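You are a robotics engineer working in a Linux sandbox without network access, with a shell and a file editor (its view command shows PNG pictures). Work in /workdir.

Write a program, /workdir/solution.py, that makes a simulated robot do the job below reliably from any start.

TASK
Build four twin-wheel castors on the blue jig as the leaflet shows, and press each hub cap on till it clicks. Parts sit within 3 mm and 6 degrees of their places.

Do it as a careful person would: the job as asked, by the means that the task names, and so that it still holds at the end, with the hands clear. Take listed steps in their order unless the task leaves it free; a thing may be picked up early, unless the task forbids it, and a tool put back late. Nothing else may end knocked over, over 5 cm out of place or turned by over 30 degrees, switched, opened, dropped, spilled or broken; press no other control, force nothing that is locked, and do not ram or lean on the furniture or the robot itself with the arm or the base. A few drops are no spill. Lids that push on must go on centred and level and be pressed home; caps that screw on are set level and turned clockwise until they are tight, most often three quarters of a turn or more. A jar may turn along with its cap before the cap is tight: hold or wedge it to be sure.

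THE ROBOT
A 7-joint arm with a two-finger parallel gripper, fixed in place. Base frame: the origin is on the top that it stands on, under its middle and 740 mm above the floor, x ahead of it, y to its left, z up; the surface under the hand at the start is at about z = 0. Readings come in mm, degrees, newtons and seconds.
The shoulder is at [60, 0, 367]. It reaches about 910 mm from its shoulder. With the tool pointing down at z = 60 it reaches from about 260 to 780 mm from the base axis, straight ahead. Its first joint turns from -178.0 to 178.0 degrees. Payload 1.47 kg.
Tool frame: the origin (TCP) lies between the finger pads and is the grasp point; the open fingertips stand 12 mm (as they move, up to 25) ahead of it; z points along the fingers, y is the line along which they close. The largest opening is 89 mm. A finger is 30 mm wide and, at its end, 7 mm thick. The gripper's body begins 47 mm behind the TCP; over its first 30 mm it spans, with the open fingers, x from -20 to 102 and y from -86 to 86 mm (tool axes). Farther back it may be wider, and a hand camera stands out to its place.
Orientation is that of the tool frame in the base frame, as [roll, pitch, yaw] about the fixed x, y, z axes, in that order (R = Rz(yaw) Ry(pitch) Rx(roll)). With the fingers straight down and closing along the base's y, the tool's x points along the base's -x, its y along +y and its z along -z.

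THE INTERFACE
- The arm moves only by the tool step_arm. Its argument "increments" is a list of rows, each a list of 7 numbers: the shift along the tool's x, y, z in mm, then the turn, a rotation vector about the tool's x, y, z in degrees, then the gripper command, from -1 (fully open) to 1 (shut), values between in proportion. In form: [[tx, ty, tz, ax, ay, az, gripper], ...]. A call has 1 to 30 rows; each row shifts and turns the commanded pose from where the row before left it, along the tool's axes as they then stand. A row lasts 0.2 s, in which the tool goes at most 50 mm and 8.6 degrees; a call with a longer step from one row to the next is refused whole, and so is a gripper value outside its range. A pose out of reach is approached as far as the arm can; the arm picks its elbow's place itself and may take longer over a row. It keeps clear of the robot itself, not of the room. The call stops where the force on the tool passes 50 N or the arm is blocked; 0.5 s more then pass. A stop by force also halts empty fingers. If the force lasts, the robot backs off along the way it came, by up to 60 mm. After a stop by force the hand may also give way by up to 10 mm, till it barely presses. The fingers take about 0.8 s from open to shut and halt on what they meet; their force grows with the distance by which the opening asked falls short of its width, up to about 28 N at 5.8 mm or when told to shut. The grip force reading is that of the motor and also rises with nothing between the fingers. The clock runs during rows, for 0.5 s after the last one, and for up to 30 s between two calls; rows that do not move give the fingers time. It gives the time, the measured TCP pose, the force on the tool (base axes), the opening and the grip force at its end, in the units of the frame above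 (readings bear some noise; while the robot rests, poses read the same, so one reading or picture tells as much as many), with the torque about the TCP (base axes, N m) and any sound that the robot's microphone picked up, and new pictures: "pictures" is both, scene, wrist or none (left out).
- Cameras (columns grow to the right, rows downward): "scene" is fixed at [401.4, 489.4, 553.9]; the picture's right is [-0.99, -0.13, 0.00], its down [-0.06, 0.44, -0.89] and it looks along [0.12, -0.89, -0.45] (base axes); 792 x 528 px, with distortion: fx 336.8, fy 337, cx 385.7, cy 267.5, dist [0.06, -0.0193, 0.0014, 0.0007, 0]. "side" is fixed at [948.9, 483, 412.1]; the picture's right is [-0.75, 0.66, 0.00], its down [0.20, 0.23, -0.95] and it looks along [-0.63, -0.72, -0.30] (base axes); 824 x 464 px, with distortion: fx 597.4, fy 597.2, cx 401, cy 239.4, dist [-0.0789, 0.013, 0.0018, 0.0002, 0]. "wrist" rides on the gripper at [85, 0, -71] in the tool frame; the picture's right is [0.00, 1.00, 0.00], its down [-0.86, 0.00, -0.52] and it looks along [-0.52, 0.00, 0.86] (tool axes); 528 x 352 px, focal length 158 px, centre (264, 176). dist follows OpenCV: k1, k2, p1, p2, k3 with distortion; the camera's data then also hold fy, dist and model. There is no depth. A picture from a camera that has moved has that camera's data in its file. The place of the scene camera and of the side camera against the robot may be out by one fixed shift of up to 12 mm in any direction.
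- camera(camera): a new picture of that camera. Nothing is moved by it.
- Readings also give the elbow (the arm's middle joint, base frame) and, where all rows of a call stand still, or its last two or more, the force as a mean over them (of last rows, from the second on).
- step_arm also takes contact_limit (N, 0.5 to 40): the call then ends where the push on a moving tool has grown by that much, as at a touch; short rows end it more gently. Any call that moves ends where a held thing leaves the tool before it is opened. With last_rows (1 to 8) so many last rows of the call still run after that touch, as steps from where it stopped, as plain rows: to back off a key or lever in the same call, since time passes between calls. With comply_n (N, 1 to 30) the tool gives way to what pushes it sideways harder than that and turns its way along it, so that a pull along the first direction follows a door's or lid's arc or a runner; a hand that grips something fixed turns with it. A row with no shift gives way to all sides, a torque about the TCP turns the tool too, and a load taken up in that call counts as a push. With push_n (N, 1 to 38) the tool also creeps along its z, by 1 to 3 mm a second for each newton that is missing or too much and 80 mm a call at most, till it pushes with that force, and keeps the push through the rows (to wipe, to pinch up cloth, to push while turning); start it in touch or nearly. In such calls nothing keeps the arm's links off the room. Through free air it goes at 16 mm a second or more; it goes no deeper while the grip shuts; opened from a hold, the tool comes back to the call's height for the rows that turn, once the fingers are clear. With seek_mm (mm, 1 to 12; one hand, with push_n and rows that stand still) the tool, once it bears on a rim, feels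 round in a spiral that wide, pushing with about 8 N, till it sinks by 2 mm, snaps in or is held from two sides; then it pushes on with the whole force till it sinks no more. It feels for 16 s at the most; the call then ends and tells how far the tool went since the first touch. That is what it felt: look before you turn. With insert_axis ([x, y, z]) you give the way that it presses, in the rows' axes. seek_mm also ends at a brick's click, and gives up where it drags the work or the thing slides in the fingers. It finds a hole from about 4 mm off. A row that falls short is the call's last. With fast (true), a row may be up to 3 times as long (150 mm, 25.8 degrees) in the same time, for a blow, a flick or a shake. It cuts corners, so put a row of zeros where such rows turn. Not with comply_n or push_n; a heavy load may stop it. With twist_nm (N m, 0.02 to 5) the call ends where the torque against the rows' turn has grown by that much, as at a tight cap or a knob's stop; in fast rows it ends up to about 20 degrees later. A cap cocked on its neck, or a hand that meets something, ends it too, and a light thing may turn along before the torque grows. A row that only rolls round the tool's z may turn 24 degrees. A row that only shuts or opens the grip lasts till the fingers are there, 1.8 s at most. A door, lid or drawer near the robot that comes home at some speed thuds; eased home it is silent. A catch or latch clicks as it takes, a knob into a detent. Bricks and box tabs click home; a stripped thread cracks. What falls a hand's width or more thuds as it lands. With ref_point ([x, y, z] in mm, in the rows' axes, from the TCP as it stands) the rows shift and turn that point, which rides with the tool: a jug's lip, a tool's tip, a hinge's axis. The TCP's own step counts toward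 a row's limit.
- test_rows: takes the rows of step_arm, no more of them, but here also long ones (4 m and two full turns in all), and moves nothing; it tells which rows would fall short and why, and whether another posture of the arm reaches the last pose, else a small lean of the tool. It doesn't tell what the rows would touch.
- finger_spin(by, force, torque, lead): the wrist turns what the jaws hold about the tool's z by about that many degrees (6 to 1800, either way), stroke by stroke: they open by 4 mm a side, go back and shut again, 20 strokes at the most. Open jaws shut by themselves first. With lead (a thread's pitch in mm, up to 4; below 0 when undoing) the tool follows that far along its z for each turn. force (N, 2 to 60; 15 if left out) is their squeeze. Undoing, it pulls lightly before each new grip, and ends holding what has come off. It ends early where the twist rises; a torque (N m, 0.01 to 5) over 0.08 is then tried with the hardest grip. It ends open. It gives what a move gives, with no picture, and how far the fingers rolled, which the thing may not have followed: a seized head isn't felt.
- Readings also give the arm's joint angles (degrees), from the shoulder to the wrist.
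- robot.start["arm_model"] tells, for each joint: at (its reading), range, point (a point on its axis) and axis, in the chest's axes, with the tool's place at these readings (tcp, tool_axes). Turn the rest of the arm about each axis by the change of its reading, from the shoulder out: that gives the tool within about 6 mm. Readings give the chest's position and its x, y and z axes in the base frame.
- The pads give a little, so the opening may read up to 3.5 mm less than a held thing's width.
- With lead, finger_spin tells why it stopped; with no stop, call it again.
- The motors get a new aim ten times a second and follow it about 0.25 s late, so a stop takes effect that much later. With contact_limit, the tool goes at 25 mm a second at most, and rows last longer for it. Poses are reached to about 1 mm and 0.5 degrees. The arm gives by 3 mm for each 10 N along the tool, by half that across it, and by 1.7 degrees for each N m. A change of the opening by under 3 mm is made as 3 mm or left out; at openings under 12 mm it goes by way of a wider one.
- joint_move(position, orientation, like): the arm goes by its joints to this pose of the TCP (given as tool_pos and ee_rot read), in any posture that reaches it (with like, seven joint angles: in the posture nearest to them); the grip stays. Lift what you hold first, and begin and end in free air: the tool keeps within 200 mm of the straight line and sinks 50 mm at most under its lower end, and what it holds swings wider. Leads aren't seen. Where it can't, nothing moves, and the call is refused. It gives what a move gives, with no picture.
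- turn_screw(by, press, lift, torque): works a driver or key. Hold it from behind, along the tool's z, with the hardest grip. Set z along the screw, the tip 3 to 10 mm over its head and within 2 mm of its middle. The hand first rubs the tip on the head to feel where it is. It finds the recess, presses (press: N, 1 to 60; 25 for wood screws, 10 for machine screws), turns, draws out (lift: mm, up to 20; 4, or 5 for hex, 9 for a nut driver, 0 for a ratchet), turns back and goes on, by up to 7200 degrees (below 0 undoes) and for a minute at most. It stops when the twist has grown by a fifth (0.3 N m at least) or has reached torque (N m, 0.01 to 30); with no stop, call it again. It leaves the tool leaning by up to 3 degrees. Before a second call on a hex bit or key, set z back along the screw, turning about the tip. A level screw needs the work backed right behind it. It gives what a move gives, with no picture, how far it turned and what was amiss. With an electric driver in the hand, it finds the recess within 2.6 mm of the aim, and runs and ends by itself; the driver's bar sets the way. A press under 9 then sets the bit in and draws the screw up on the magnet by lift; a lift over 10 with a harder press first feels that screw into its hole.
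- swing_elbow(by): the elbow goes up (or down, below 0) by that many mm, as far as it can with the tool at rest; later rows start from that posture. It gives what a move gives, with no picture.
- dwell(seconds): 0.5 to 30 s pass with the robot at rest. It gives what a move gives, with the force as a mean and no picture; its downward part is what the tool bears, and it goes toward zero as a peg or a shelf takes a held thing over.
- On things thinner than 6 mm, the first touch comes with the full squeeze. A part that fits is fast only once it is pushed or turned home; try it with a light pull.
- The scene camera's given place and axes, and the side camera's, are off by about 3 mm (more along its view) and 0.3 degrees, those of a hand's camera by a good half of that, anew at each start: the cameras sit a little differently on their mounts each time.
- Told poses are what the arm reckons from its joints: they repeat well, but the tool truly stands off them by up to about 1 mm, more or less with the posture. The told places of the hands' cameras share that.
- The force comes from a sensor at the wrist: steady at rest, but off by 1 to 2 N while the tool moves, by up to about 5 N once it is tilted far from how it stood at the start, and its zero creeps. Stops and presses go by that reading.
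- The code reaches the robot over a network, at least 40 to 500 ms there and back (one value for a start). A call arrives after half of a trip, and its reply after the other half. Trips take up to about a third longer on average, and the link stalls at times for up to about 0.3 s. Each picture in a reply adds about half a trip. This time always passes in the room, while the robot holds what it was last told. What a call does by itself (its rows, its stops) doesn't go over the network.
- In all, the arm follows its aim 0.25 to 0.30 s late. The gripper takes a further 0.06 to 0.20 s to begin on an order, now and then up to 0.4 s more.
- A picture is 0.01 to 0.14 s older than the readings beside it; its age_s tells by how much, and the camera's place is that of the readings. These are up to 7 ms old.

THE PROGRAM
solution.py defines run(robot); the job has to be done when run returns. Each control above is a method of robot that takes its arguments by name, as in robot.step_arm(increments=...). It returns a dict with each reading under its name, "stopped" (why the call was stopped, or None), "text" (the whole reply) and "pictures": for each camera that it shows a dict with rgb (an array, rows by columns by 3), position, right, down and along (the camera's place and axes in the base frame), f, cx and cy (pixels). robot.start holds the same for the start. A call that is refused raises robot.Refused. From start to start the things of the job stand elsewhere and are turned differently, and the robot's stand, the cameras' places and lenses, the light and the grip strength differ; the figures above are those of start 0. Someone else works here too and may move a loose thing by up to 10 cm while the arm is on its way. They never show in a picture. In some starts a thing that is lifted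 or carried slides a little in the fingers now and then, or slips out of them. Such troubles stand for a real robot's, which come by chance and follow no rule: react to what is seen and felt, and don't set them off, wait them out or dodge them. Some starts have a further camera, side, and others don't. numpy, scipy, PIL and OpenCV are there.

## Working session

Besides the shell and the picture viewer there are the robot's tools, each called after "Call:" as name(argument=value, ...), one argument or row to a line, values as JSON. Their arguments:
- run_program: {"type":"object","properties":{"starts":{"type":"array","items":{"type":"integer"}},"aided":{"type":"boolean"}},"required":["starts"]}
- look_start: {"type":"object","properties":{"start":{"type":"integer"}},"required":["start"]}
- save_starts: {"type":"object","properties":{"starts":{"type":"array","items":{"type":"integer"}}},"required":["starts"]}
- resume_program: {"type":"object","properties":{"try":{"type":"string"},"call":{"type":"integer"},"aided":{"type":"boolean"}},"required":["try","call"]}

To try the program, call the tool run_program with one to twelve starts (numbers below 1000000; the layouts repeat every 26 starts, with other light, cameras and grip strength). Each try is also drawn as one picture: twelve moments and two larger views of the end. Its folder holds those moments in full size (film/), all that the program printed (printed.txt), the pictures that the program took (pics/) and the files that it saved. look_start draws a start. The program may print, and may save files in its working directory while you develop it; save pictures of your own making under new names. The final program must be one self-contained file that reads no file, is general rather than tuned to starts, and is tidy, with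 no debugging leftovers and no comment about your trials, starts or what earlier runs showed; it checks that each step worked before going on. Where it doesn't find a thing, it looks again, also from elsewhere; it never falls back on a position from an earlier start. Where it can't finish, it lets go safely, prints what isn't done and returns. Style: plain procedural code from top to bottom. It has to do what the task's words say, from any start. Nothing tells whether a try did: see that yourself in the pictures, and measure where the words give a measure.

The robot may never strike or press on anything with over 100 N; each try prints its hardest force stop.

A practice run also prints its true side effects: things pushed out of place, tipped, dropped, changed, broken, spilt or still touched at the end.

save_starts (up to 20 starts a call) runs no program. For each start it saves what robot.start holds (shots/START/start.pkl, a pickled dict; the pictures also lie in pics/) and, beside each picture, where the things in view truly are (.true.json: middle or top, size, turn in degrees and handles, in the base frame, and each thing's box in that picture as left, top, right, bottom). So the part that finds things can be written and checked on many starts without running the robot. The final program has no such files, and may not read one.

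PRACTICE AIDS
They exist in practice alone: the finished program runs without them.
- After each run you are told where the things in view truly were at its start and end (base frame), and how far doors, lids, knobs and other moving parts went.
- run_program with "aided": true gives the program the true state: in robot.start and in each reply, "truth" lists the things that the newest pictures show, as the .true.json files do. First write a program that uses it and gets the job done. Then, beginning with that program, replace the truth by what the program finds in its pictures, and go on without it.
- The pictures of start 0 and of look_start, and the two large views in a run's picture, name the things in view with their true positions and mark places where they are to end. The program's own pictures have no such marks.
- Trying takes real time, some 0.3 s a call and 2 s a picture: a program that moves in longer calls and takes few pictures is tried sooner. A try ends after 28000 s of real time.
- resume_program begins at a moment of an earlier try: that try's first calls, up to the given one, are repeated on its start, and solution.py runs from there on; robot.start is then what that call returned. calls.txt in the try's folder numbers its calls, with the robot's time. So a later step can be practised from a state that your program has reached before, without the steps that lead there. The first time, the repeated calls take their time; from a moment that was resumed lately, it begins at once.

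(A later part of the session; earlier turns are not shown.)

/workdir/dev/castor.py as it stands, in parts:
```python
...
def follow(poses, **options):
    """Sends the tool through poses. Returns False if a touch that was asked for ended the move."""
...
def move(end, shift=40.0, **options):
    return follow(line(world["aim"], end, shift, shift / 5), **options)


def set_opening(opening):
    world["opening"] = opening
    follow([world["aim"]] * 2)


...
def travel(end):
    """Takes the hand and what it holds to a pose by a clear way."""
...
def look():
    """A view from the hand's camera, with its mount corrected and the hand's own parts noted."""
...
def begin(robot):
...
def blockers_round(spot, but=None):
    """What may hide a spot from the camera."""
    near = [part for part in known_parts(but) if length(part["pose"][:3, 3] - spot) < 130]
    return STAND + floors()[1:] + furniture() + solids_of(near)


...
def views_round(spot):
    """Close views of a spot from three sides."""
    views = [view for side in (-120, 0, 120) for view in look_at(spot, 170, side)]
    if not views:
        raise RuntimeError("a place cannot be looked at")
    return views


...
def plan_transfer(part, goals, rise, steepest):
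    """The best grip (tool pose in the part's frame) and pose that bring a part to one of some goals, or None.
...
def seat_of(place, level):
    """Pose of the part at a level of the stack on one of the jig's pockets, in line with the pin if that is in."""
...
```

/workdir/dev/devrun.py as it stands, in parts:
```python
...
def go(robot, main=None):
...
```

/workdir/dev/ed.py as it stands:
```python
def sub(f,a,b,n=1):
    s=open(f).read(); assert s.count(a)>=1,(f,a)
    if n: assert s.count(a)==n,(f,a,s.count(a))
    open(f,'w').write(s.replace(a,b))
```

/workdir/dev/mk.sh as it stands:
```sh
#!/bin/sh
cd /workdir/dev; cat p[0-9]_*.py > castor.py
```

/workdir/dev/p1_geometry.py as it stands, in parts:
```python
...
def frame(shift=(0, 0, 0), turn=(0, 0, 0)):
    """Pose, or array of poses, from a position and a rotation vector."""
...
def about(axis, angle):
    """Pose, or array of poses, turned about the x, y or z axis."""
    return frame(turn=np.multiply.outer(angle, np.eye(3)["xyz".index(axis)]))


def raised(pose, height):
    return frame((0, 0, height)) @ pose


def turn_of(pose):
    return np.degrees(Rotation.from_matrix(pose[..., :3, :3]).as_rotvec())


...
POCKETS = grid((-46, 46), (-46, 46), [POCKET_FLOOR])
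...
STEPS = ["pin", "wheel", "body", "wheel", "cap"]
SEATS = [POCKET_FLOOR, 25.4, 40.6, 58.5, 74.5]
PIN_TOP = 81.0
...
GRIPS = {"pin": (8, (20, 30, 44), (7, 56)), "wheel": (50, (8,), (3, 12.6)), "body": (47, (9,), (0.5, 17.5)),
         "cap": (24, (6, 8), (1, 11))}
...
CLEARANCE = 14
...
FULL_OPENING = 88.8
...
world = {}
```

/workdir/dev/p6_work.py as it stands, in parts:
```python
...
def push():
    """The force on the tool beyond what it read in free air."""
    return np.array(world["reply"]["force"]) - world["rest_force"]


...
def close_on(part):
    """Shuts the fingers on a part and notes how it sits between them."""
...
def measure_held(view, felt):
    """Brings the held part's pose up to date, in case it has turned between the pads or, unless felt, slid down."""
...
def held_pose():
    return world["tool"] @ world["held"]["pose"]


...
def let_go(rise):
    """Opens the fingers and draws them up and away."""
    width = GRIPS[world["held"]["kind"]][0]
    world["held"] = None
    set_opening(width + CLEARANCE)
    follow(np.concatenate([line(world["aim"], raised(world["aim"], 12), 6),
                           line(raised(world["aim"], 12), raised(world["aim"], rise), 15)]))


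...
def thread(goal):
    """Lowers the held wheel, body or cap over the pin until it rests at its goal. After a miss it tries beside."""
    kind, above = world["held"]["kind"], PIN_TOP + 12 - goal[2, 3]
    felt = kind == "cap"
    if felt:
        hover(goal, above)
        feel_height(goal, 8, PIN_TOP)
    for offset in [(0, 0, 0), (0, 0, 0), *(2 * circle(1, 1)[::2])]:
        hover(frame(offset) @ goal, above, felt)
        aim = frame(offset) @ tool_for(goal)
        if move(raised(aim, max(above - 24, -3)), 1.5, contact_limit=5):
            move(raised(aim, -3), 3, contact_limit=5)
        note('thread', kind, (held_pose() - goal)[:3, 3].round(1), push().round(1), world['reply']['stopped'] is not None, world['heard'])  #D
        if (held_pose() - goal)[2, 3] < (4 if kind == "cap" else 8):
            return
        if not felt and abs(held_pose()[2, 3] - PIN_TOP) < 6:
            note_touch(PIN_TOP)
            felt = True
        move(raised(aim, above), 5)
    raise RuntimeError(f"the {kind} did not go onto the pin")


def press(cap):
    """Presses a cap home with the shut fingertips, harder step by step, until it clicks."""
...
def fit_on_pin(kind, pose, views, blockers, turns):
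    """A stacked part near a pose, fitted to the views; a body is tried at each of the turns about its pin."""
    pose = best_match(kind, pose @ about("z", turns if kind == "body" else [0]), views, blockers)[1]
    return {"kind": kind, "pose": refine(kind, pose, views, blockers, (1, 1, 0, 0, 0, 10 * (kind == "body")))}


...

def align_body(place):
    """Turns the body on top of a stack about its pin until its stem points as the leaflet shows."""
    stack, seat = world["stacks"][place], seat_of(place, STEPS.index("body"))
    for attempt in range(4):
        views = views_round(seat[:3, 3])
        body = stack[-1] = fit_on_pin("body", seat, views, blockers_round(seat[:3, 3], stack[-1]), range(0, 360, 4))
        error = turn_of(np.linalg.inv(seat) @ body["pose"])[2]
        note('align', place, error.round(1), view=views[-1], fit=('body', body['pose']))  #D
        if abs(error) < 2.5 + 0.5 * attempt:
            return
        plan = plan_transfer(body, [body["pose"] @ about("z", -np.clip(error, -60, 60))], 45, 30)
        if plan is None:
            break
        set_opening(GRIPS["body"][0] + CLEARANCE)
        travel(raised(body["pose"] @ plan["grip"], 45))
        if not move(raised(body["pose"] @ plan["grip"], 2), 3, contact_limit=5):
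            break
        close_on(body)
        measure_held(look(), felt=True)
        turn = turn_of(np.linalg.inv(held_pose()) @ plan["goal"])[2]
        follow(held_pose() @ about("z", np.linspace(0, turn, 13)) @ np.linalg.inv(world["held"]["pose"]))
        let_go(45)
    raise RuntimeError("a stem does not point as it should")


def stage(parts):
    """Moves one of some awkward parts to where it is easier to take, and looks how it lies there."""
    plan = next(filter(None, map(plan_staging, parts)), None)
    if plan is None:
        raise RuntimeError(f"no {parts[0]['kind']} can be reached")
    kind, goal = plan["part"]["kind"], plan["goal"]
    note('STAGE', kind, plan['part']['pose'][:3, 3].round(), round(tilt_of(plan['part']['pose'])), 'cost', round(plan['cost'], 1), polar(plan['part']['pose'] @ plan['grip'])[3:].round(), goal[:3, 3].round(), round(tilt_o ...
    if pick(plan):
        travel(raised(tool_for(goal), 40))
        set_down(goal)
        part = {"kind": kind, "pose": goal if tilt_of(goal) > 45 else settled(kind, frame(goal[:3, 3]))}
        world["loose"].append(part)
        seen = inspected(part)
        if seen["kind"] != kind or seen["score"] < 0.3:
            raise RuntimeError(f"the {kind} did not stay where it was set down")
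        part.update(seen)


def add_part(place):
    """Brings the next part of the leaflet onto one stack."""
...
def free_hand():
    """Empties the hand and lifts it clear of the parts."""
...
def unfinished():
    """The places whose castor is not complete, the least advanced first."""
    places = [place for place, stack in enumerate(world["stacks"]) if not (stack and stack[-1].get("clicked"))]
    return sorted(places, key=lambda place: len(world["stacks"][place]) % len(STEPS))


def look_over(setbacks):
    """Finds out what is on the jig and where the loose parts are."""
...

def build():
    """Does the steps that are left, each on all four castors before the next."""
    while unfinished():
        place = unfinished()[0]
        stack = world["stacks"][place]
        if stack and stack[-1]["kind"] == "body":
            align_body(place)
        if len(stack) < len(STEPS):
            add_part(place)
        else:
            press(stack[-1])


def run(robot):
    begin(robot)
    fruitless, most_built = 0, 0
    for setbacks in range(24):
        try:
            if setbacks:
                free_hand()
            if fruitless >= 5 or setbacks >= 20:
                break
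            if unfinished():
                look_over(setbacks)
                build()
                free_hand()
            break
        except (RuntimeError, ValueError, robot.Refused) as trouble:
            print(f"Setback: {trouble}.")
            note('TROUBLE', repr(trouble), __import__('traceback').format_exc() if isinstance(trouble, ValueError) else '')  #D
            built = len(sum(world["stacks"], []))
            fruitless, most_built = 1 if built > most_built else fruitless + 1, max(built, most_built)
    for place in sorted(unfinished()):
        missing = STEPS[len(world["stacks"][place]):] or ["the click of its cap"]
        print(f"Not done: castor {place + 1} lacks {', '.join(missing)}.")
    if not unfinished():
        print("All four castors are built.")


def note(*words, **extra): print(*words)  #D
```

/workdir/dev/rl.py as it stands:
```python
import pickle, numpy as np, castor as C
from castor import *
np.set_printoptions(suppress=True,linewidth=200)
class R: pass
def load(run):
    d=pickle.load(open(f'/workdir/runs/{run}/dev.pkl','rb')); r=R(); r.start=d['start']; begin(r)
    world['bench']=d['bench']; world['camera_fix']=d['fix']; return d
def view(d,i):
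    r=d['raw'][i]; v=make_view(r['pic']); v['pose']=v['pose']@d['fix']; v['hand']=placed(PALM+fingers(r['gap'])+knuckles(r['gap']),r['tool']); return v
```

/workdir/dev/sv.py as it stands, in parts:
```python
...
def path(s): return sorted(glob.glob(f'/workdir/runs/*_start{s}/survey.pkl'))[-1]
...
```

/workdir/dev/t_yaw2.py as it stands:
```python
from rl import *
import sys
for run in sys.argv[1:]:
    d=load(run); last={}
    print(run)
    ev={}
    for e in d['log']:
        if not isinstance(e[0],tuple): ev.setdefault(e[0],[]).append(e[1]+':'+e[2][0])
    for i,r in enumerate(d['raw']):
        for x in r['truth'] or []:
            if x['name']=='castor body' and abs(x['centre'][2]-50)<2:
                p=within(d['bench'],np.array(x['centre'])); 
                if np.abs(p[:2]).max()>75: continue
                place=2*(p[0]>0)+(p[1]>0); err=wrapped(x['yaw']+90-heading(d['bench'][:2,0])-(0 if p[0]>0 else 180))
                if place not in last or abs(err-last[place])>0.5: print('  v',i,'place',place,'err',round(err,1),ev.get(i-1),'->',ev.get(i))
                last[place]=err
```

View /tmp/a.png

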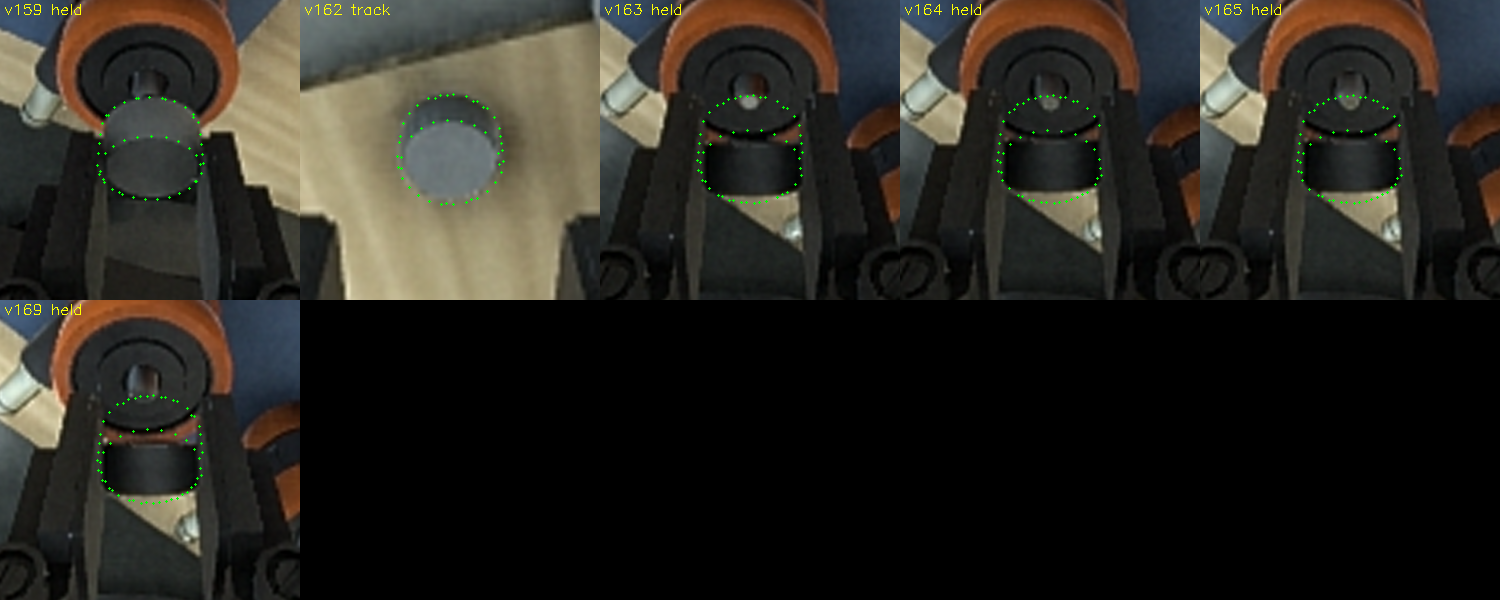

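```bash
cd /workdir/dev; cat > /tmp/e.py <<'EOF'
import sys; sys.path.insert(0,'/workdir/dev')
from ed import sub
s=open('p6_work.py').read()
a=s.index('def align_body(place):'); b=s.index('def stage(parts):')
s=s[:a]+'''def turn_body(place, angle):
    """Turns a stack's body about its pin: directly or, once a wheel lies on it, by that wheel pressed down."""
    handle = world["stacks"][place][BODY_LEVEL:BODY_LEVEL + 2][-1]
    goal = handle["pose"] @ about("z", angle)
    plan = plan_transfer(handle, [goal], 45, 30)
    if plan is None:
        raise RuntimeError("a body cannot be reached to turn it")
    set_opening(GRIPS[handle["kind"]][0] + CLEARANCE)
    travel(raised(handle["pose"] @ plan["grip"], 45))
    if not move(raised(handle["pose"] @ plan["grip"], 2), 3, contact_limit=5):
        raise RuntimeError("the hand met something on the way to a body")
    close_on(handle)
    if handle["kind"] == "body":
        measure_held(look(), felt=True)
        angle = turn_of(np.linalg.inv(held_pose()) @ goal)[2]
    pivot, world["held"] = frame(held_pose()[:3, 3]), None
    depth = 1.5 * (handle["kind"] == "wheel")
    follow(pivot @ about("z", np.linspace(0, angle, 13)) @ np.linalg.inv(pivot) @ raised(world["aim"], -depth))
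    note('turned', handle['kind'], round(angle, 1), push().round(1))  #D
    move(raised(world["aim"], depth))
    let_go(45)


def align_body(place, tolerance):
    """Makes sure that the stem of a stack's body points as the leaflet shows."""
    stack, seat = world["stacks"][place], seat_of(place, BODY_LEVEL)
    for attempt in range(5):
        views, blockers = views_round(seat[:3, 3]), blockers_round(seat[:3, 3], stack[BODY_LEVEL])
        stack[BODY_LEVEL] = fit_on_pin("body", seat, views, blockers, range(0, 360, 4))
        error = turn_of(np.linalg.inv(seat) @ stack[BODY_LEVEL]["pose"])[2]
        note('align', place, error.round(1), view=views[-1], fit=('body', stack[BODY_LEVEL]['pose']))  #D
        if abs(error) < tolerance + 0.4 * attempt:
            return
        turn_body(place, -np.clip(error, -60, 60))
    raise RuntimeError("a stem does not point as it should")


'''+s[b:]
a=s.index('def build():'); b=s.index('def note(')
s=s[:a]+'''def build():
    """Does the steps that are left, each on all four castors before the next, and checks the stems at the end."""
    while unfinished():
        place = unfinished()[0]
        stack = world["stacks"][place]
        if len(stack) == BODY_LEVEL + 1:
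            align_body(place, 2.5)
        if len(stack) < len(STEPS):
            add_part(place)
        else:
            press(stack[-1])
    set_opening(FULL_OPENING)
    for place in range(len(POCKETS)):
        align_body(place, 3.5)


def run(robot):
    begin(robot)
    fruitless, most_built = 0, 0
    for setbacks in range(24):
        try:
            if setbacks:
                free_hand()
            if fruitless >= 5 or setbacks >= 20:
                break
            if unfinished():
                look_over(setbacks)
            build()
            free_hand()
            print("All four castors are built.")
            return
        except (RuntimeError, ValueError, robot.Refused) as trouble:
            print(f"Setback: {trouble}.")
            note('TROUBLE', repr(trouble), __import__('traceback').format_exc() if isinstance(trouble, ValueError) else '')  #D
            built = len(sum(world["stacks"], []))
            fruitless, most_built = 1 if built > most_built else fruitless + 1, max(built, most_built)
    for place in sorted(unfinished()):
        missing = STEPS[len(world["stacks"][place]):] or ["the click of its cap"]
        print(f"Not done: castor {place + 1} lacks {', '.join(missing)}.")
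    print("Not done: the last check of the stems' directions.")


'''+s[b:]
open('p6_work.py','w').write(s)
sub('p6_work.py','''    width = GRIPS[world["held"]["kind"]][0]
    world["held"] = None
    set_opening(width + CLEARANCE)
''','''    world["held"] = None
    set_opening(world["reply"]["finger_gap"] + CLEARANCE)
''')
sub('p6_work.py','''    """Lowers the held wheel, body or cap over the pin until it rests at its goal. After a miss it tries beside."""
''','''    """Lowers the held wheel, body or cap over the pin to its goal. After a miss it tries beside.

    A wheel stops just short of its goal, since it would turn a body that it is pressed on.
    """
''')
sub('p6_work.py','''            move(raised(aim, -3), 3, contact_limit=5)
''','''            move(raised(aim, 1.5 if kind == "wheel" else -3), 3, contact_limit=5)
''')
sub('p1_geometry.py','''SEATS = [''','''BODY_LEVEL = STEPS.index("body")
SEATS = [''')
EOF
python3 /tmp/e.py; ./mk.sh; cat > ../solution.py <<'EOF'
import sys
sys.path.insert(0,'/workdir/dev')
import devrun, castor as C
def main(robot):
    C.run(robot)
    for place,a in ((0,9),(3,-9)):
        C.turn_body(place,a); C.align_body(place,2.0)
    C.free_hand()
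def run(robot): devrun.go(robot,main)
EOF
cd ../runs; grep -B1 -h "left the tool" 02[0-5]_*/replies.txt | cut -c1-110
```

```text
 694.0 joint pos [538.3, 185.0, 141.2] F [0.2, 0.2, 0.6] J [20.7, 24.0, 0.4, 118.7, 0.1, 37.2, 9.4] off [-0. -
 694.7 joint pos [538.5, 185.4, 140.4] F [-0.1, 0.2, 0.4] J [20.9, 24.2, 0.3, 118.5, -0.1, 37.3, 9.8] off [ 3.
--
1049.3 joint pos [570.0, 184.4, 133.6] F [0.0, 0.5, 0.7] J [18.5, 31.9, 0.4, 106.0, 3.9, 46.8, 55.5] off [-0. 
1050.6 joint pos [554.8, 109.5, 133.7] F [1.5, -4.5, 0.9] J [11.2, 27.2, 0.0, 113.7, 5.8, 45.2, 44.7] off [ 6.
--
 815.1 joint pos [295.0, 244.5, 91.9] F [-0.3, 0.3, -0.4] J [45.2, 9.0, 0.8, 155.7, -0.2, 15.3, 6.2] off [-1. 
 816.9 joint pos [366.8, 146.4, 103.8] F [-0.2, 0.3, -0.2] J [25.1, 6.2, 0.3, 155.8, 1.5, 17.8, 3.6] off [ 0. 
--
 589.2 rows 2 {} pos [334.0, -157.1, 35.5] F [-0.2, -0.4, 0.4] gap 45.2 J [-28.8, 20.7, -0.1, 157.7, 3.6, 1.6,
 591.5 rows 5 {} pos [333.8, -155.9, 80.9] F [0.3, -0.2, -0.1] gap 4.4 J [-26.2, 8.8, -2.9, 160.1, 1.7, 11.1, 
--
 153.2 rows 6 {} pos [187.4, -364.1, 117.3] F [0.2, 0.4, -0.3] gap 8.2 J [-67.6, 14.2, -3.2, 137.5, 2.2, 38.3,
 154.5 joint pos [222.2, -276.6, 119.8] F [0.5, 2.1, -1.9] J [-60.3, 4.6, 0.3, 150.6, 1.1, 34.9, 3.5] off [-7.
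--
 722.1 joint pos [392.1, 196.4, 92.1] F [-0.4, 0.0, 0.4] J [30.2, 14.6, 0.3, 146.4, 0.1, 19.0, 8.8] off [-0.  
 723.4 joint pos [417.5, 90.7, 102.1] F [0.0, -2.2, 0.1] J [14.3, 10.4, -0.1, 150.0, 0.2, 19.4, 10.3] off [ 6.
--
 160.1 joint pos [261.0, 259.5, 119.3] F [0.3, 0.3, -0.4] J [53.1, 5.8, -1.0, 149.1, 1.1, 35.3, 1.4] off [ 1. 
 161.6 joint pos [241.4, 135.5, 125.8] F [0.2, 0.1, 0.2] J [35.3, -13.0, 0.9, 169.3, 2.7, 33.6, 2.0] off [1. 1
--
 508.7 rows 2 {} pos [362.2, 604.1, 25.9] F [0.0, 0.2, -0.3] gap 8.0 J [61.8, 65.4, 2.2, 66.3, -1.8, 47.4, -26
 510.1 rows 5 {} pos [362.7, 603.6, 67.7] F [0.2, 0.3, -0.5] gap 0.0 J [61.5, 59.9, 2.5, 69.2, -2.0, 49.9, -25
--
1771.1 joint pos [170.0, 509.4, 77.2] F [0.5, 0.4, -1.1] J [78.2, 37.3, 0.5, 107.9, -4.2, 42.5, -8.6] off [-0.
1772.8 joint pos [80.5, 453.1, 74.7] F [0.4, 0.3, -0.9] J [88.1, 25.8, -0.6, 131.6, 1.2, 22.8, -3.8] off [ 1. 
```

Call:
run_program(
  starts=[34,35],
  aided=true,
)

```text
start 34: the program ran to its end; ended at 1656 s after 1187 calls; force stops 0; side effects: none; picture: runs/026_start34/film.png
truly, at the start (base frame, mm): axle pin middle [687.0, -329.0, 39.0], turned -60.0 degrees; orange wheel middle [486.0, 5.0, 8.0], turned 151.0 degrees; orange wheel middle [525.0, -265.0, 17.0], turned 180.0 degrees; castor body middle [528.0, -352.0, 18.0], turned 24.0 degrees; axle pin middle [45.0, -185.0, 39.0], turned 180.0 degrees; orange wheel middle [215.0, -185.0, 17.0], turned 180.0 degrees; orange wheel middle [215.0, -265.0, 17.0], turned 180.0 degrees; castor body middle [211.0, -351.0, 18.0], turned 32.0 degrees; axle pin middle [732.0, -298.0, 39.0], turned 20.0 degrees; orange wheel middle [607.0, -185.0, 17.0], turned 180.0 degrees; orange wheel middle [607.0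, -265.0, 17.0], turned 180.0 degrees; castor body middle [612.0, -362.0, 18.0], turned -180.0 degrees; axle pin middle [8.0, -279.0, 39.0], turned -154.0 degrees; orange wheel middle [133.0, -185.0, 17.0], turned 180.0 degrees; orange wheel middle [133.0, -265.0, 17.0], turned 180.0 degrees; castor body middle [126.0, -362.0, 18.0], turned -180.0 degrees
truly, at the end (base frame, mm): axle pin middle [417.0, -235.0, 51.0], turned -64.0 degrees; orange wheel middle [415.0, -327.0, 66.0], turned 60.0 degrees; orange wheel middle [417.0, -234.0, 33.0], turned 164.0 degrees; castor body middle [417.0, -219.0, 50.0], turned 0.0 degrees; axle pin middle [324.0, -234.0, 51.0], turned -132.0 degrees; orange wheel middle [325.0, -326.0, 33.0], turned -178.0 degrees; orange wheel middle [324.0, -234.0, 33.0], turned -161.0 degrees; castor body middle [324.0, -219.0, 50.0], turned 3.0 degrees; axle pin middle [416.0, -327.0, 51.0], turned 6.0 degrees; orange wheel middle [417.0, -235.0, 66.0], turned 107.0 degrees; orange wheel middle [415.0, -327.0, 33.0], turned 157.0 degrees; castor body middle [414.0, -343.0, 50.0], turned 178.0 degrees; axle pin middle [324.0, -326.0, 51.0], turned -92.0 degrees; orange wheel middle [325.0, -326.0, 66.0], turned 180.0 degrees; orange wheel middle [324.0, -234.0, 66.0], turned 180.0 degrees; castor body middle [324.0, -342.0, 50.0], turned 179.0 degrees
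Setback: the wheel is no longer where it was.
Setback: the arm stopped early (the held thing left the tool; the commanded pose is now the measured one).
All four castors are built.
stacks [5, 5, 5, 5] cpu 158 views 173 calls 1014

start 35: the program ran to its end; ended at 1571 s after 1095 calls; force stops 1, the hardest at 50 N; side effects: castor low2 is still touched; picture: runs/026_start35/film.png
truly, at the start (base frame, mm): axle pin middle [254.0, 237.0, 39.0], turned 38.0 degrees; orange wheel middle [166.0, 48.0, 17.0], turned -81.0 degrees; orange wheel middle [265.0, 25.0, 17.0], turned -90.0 degrees; castor body middle [406.0, -42.0, 18.0], turned 180.0 degrees; axle pin middle [185.0, -455.0, 39.0], turned -90.0 degrees; orange wheel middle [120.0, -249.0, 13.0], turned -146.0 degrees; orange wheel middle [278.0, -276.0, 17.0], turned 133.0 degrees; castor body middle [356.0, -272.0, 18.0], turned -174.0 degrees; axle pin middle [245.0, 195.0, 39.0], turned -90.0 degrees; orange wheel middle [173.0, 169.0, 17.0], turned -50.0 degrees; orange wheel middle [280.0, 128.0, 17.0], turned 167.0 degrees; castor body middle [381.0, 105.0, 18.0], turned 64.0 degrees; axle pin middle [288.0, -496.0, 39.0], turned 30.0 degrees; orange wheel middle [185.0, -367.0, 17.0], turned -90.0 degrees; orange wheel middle [265.0, -367.0, 17.0], turned -90.0 degrees; castor body middle [362.0, -374.0, 18.0], turned -90.0 degrees
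truly, at the end (base frame, mm): axle pin middle [326.0, -84.0, 51.0], turned -19.0 degrees; orange wheel middle [326.0, -84.0, 33.0], turned -127.0 degrees; orange wheel middle [234.0, -83.0, 33.0], turned -120.0 degrees; castor body middle [342.0, -177.0, 50.0], turned -92.0 degrees; axle pin middle [234.0, -176.0, 52.0], turned -63.0 degrees; orange wheel middle [234.0, -176.0, 68.0], turned -173.0 degrees; orange wheel middle [234.0, -176.0, 34.0], turned 128.0 degrees; castor body middle [218.0, -174.0, 51.0], turned 87.0 degrees; axle pin middle [234.0, -84.0, 51.0], turned -165.0 degrees; orange wheel middle [326.0, -84.0, 66.0], turned -97.0 degrees; orange wheel middle [234.0, -84.0, 66.0], turned 109.0 degrees; castor body middle [342.0, -85.0, 50.0], turned -90.0 degrees; axle pin middle [327.0, -176.0, 51.0], turned 58.0 degrees; orange wheel middle [327.0, -176.0, 66.0], turned -74.0 degrees; orange wheel middle [327.0, -175.0, 33.0], turned -62.0 degrees; castor body middle [218.0, -83.0, 50.0], turned 91.0 degrees
Setback: the wheel is no longer where it was.
Setback: no clear way.
All four castors are built.
ngle, 13)) @ np.linalg.inv(pivot) @ raised(world["aim"], -depth))
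    ~~~~~~^^^^^^^^^^^^^^^^^^^^^^^^^^^^^^^^^^^^^^^^^^^^^^^^^^^^^^^^^^^^^^^^^^^^^^^^^^^^^^^^^^^^^^^^^^^^^^^^^^^^^
  File "/workdir/dev/castor.py", line 407, in follow
    raise RuntimeError(f"the arm stopped early ({stopped or 'short of its aim'})")
RuntimeError: the arm stopped early (stopped in row 8: the force on the tool passed its limit at 50 N (the readings are from after the stop); the commanded pose is now the measured one)

stacks [5, 5, 5, 5] cpu 119 views 163 calls 932
```

```bash
cd /workdir/runs; for s in 34 35; do echo == $s; grep -E "align|turned|TROUBLE" 026_start$s/log.txt | cut -c1-170; done; tail -8 026_start35/replies.txt | cut -c1-250; cd ../dev; python3 t_yaw2.py 026_start34 026_start35
```

```text
== 34
 324.5 v35 TROUBLE RuntimeError('the wheel is no longer where it was') 
 607.3 v69 TROUBLE RuntimeError('the arm stopped early (the held thing left the tool; the commanded pose is now the measured one)') 
 939.9 v108 align 0 -0.6 | true-est [-0.5, 0.2, 0.4]
 989.5 v114 align 1 -1.1 | true-est [-0.0, -0.1, 0.4]
1038.2 v120 align 2 -0.1 | true-est [1.3, 0.8, 0.4]
1088.2 v126 align 3 0.1 | true-est [1.8, 0.8, 0.4]
1370.5 v148 align 0 -1.6 | true-est [-0.0, 0.3, 0.4]
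1393.9 v151 align 1 -1.5 | true-est [1.1, -0.1, 0.4]
1417.4 v154 align 2 -0.9 | true-est [0.9, 1.4, 0.4]
1440.8 v157 align 3 -0.2 | true-est [1.5, 0.9, 0.4]
1463.2 v157 turned wheel 9 [-1.5  0.2  5. ]
1486.0 v160 align 0 5.6 | true-est [0.5, 0.9, 0.4]
1504.5 v160 turned wheel -5.6 [ 0.  -0.5  2.4]
1527.0 v163 align 0 4.0 | true-est [0.5, 0.2, 0.4]
1545.0 v163 turned wheel -4.0 [-0.3 -1.   2.5]
1567.5 v166 align 0 2.7 | true-est [0.3, 0.1, 0.4]
1586.2 v166 turned wheel -9 [0.1 0.4 2.8]
1608.7 v169 align 3 -3.9 | true-est [1.7, 0.8, 0.4]
1627.3 v169 turned wheel 3.9 [0.3 0.3 3.8]
1650.1 v172 align 3 -0.7 | true-est [2.3, 0.1, 0.4]
== 35
 605.4 v57 align 0 -0.2 | true-est [0.5, -1.2, 0.4]
 658.1 v63 align 1 0.4 | true-est [0.3, -1.1, 0.4]
 716.2 v69 align 2 -2.4 | true-est [-0.1, 0.6, 0.4]
 769.5 v75 align 3 0.1 | true-est [0.1, 0.3, 0.4]
 778.6 v76 TROUBLE RuntimeError('the wheel is no longer where it was') 
 985.9 v106 align 3 0.3 | true-est [-0.0, 0.5, 0.4]
1088.8 v114 TROUBLE RuntimeError('no clear way') 
1431.6 v150 align 0 0.0 | true-est [0.3, -0.9, 0.4]
1457.7 v153 align 1 0.6 | true-est [0.2, -1.1, 0.4]
1481.9 v156 align 2 -7.5 | true-est [0.1, -0.4, 0.4]
1499.7 v156 turned wheel 7.5 [-0.4 -0.1  3.4]
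1525.2 v159 align 2 -3.1 | true-est [0.5, 0.1, 0.4]
1550.5 v162 align 3 -1.0 | true-est [0.6, 0.4, 0.4]
    C.turn_body(place,a); C.align_body(place,2.0)
1558.0 rows 2 {} pos [329.9, -73.3, 150.2] F [-1.0, 0.4, 0.0] gap 64.0 J [-14.8, -14.9, -0.4, 167.0, -0.1, 27.9, -117.5] stop None {'mean force': [-1.02, 0.47, -0.02]}
1559.7 joint pos [302.1, -114.9, 142.5] F [-0.8, 0.1, -0.2] J [-24.3, -15.4, -1.4, 169.5, -0.5, 26.0, -78.3] off [ 1.  0. -1.] stop None {}
1561.3 joint pos [269.5, -148.0, 134.7] F [-1.4, 0.4, -0.4] J [-36.8, -15.7, 2.0, 171.8, 1.2, 24.0, -40.1] off [-2. -0.  2.] stop None {}
1563.0 joint pos [234.0, -174.8, 126.4] F [-1.4, 0.6, 0.1] J [-46.6, -15.3, 1.8, 173.8, 1.9, 21.6, -1.5] off [-1.  0.  2.] stop None {}
1563.9 rows 1 {} pos [233.0, -175.3, 127.8] F [-0.8, 0.3, -0.1] gap 64.0 J [-47.1, -15.7, 2.4, 173.8, 0.9, 21.9, -1.1] stop None {}
1567.6 rows 15 {'contact_limit': 5} pos [233.3, -175.0, 83.6] F [-1.0, 0.3, -0.1] gap 64.0 J [-48.4, -0.4, 2.7, 173.2, -2.3, 7.3, 1.0] stop None {}
1569.1 rows 2 {} pos [233.1, -174.8, 83.6] F [-0.9, 0.4, 0.0] gap 49.6 J [-48.4, -0.5, 2.7, 173.2, -2.3, 7.3, 1.0] stop None {'mean force': [-1.12, 0.38, 0.22]}
1571.3 rows 13 {} pos [233.2, -175.7, 83.5] F [-0.9, 0.3, -0.1] gap 49.6 J [-48.2, -0.4, 2.6, 172.9, -1.9, 7.6, -2.9] stop stopped in row 8: the force on the tool passed its limit at 50 N (the readings are from after the stop); the commanded pose is 
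026_start34
  v 96 place 0 err 0.0 ['held:body'] -> ['check:body']
  v 99 place 1 err 0.0 ['held:body'] -> ['check:body']
  v 102 place 2 err 0.0 ['held:body'] -> ['check:body']
  v 105 place 3 err 0.0 ['held:body'] -> ['check:body']
  v 117 place 1 err -1.0 ['held:wheel'] -> ['check:wheel']
  v 123 place 2 err -1.0 ['held:wheel'] -> ['check:wheel']
  v 133 place 0 err -1.0 ['held:cap'] -> ['check:cap']
  v 137 place 1 err 0.0 ['held:cap'] -> ['check:cap']
  v 158 place 0 err 7.0 ['align:body'] -> None
  v 161 place 0 err 5.0 ['align:body'] -> None
  v 164 place 0 err 3.0 ['align:body'] -> None
  v 167 place 3 err -5.0 ['align:body'] -> None
  v 170 place 3 err -2.0 ['align:body'] -> None
026_start35
  v 45 place 0 err -0.2 ['held:body'] -> ['check:body']
  v 48 place 1 err 0.8 ['held:body'] -> ['check:body']
  v 51 place 2 err -2.2 ['held:body'] -> ['check:body']
  v 54 place 3 err -0.2 ['held:body'] -> ['check:body']
  v 109 place 2 err -7.2 ['held:wheel'] -> ['check:wheel']
  v 113 place 0 err 0.8 ['held:cap'] -> ['check:cap']
  v 157 place 2 err -2.2 ['align:body'] -> None
```

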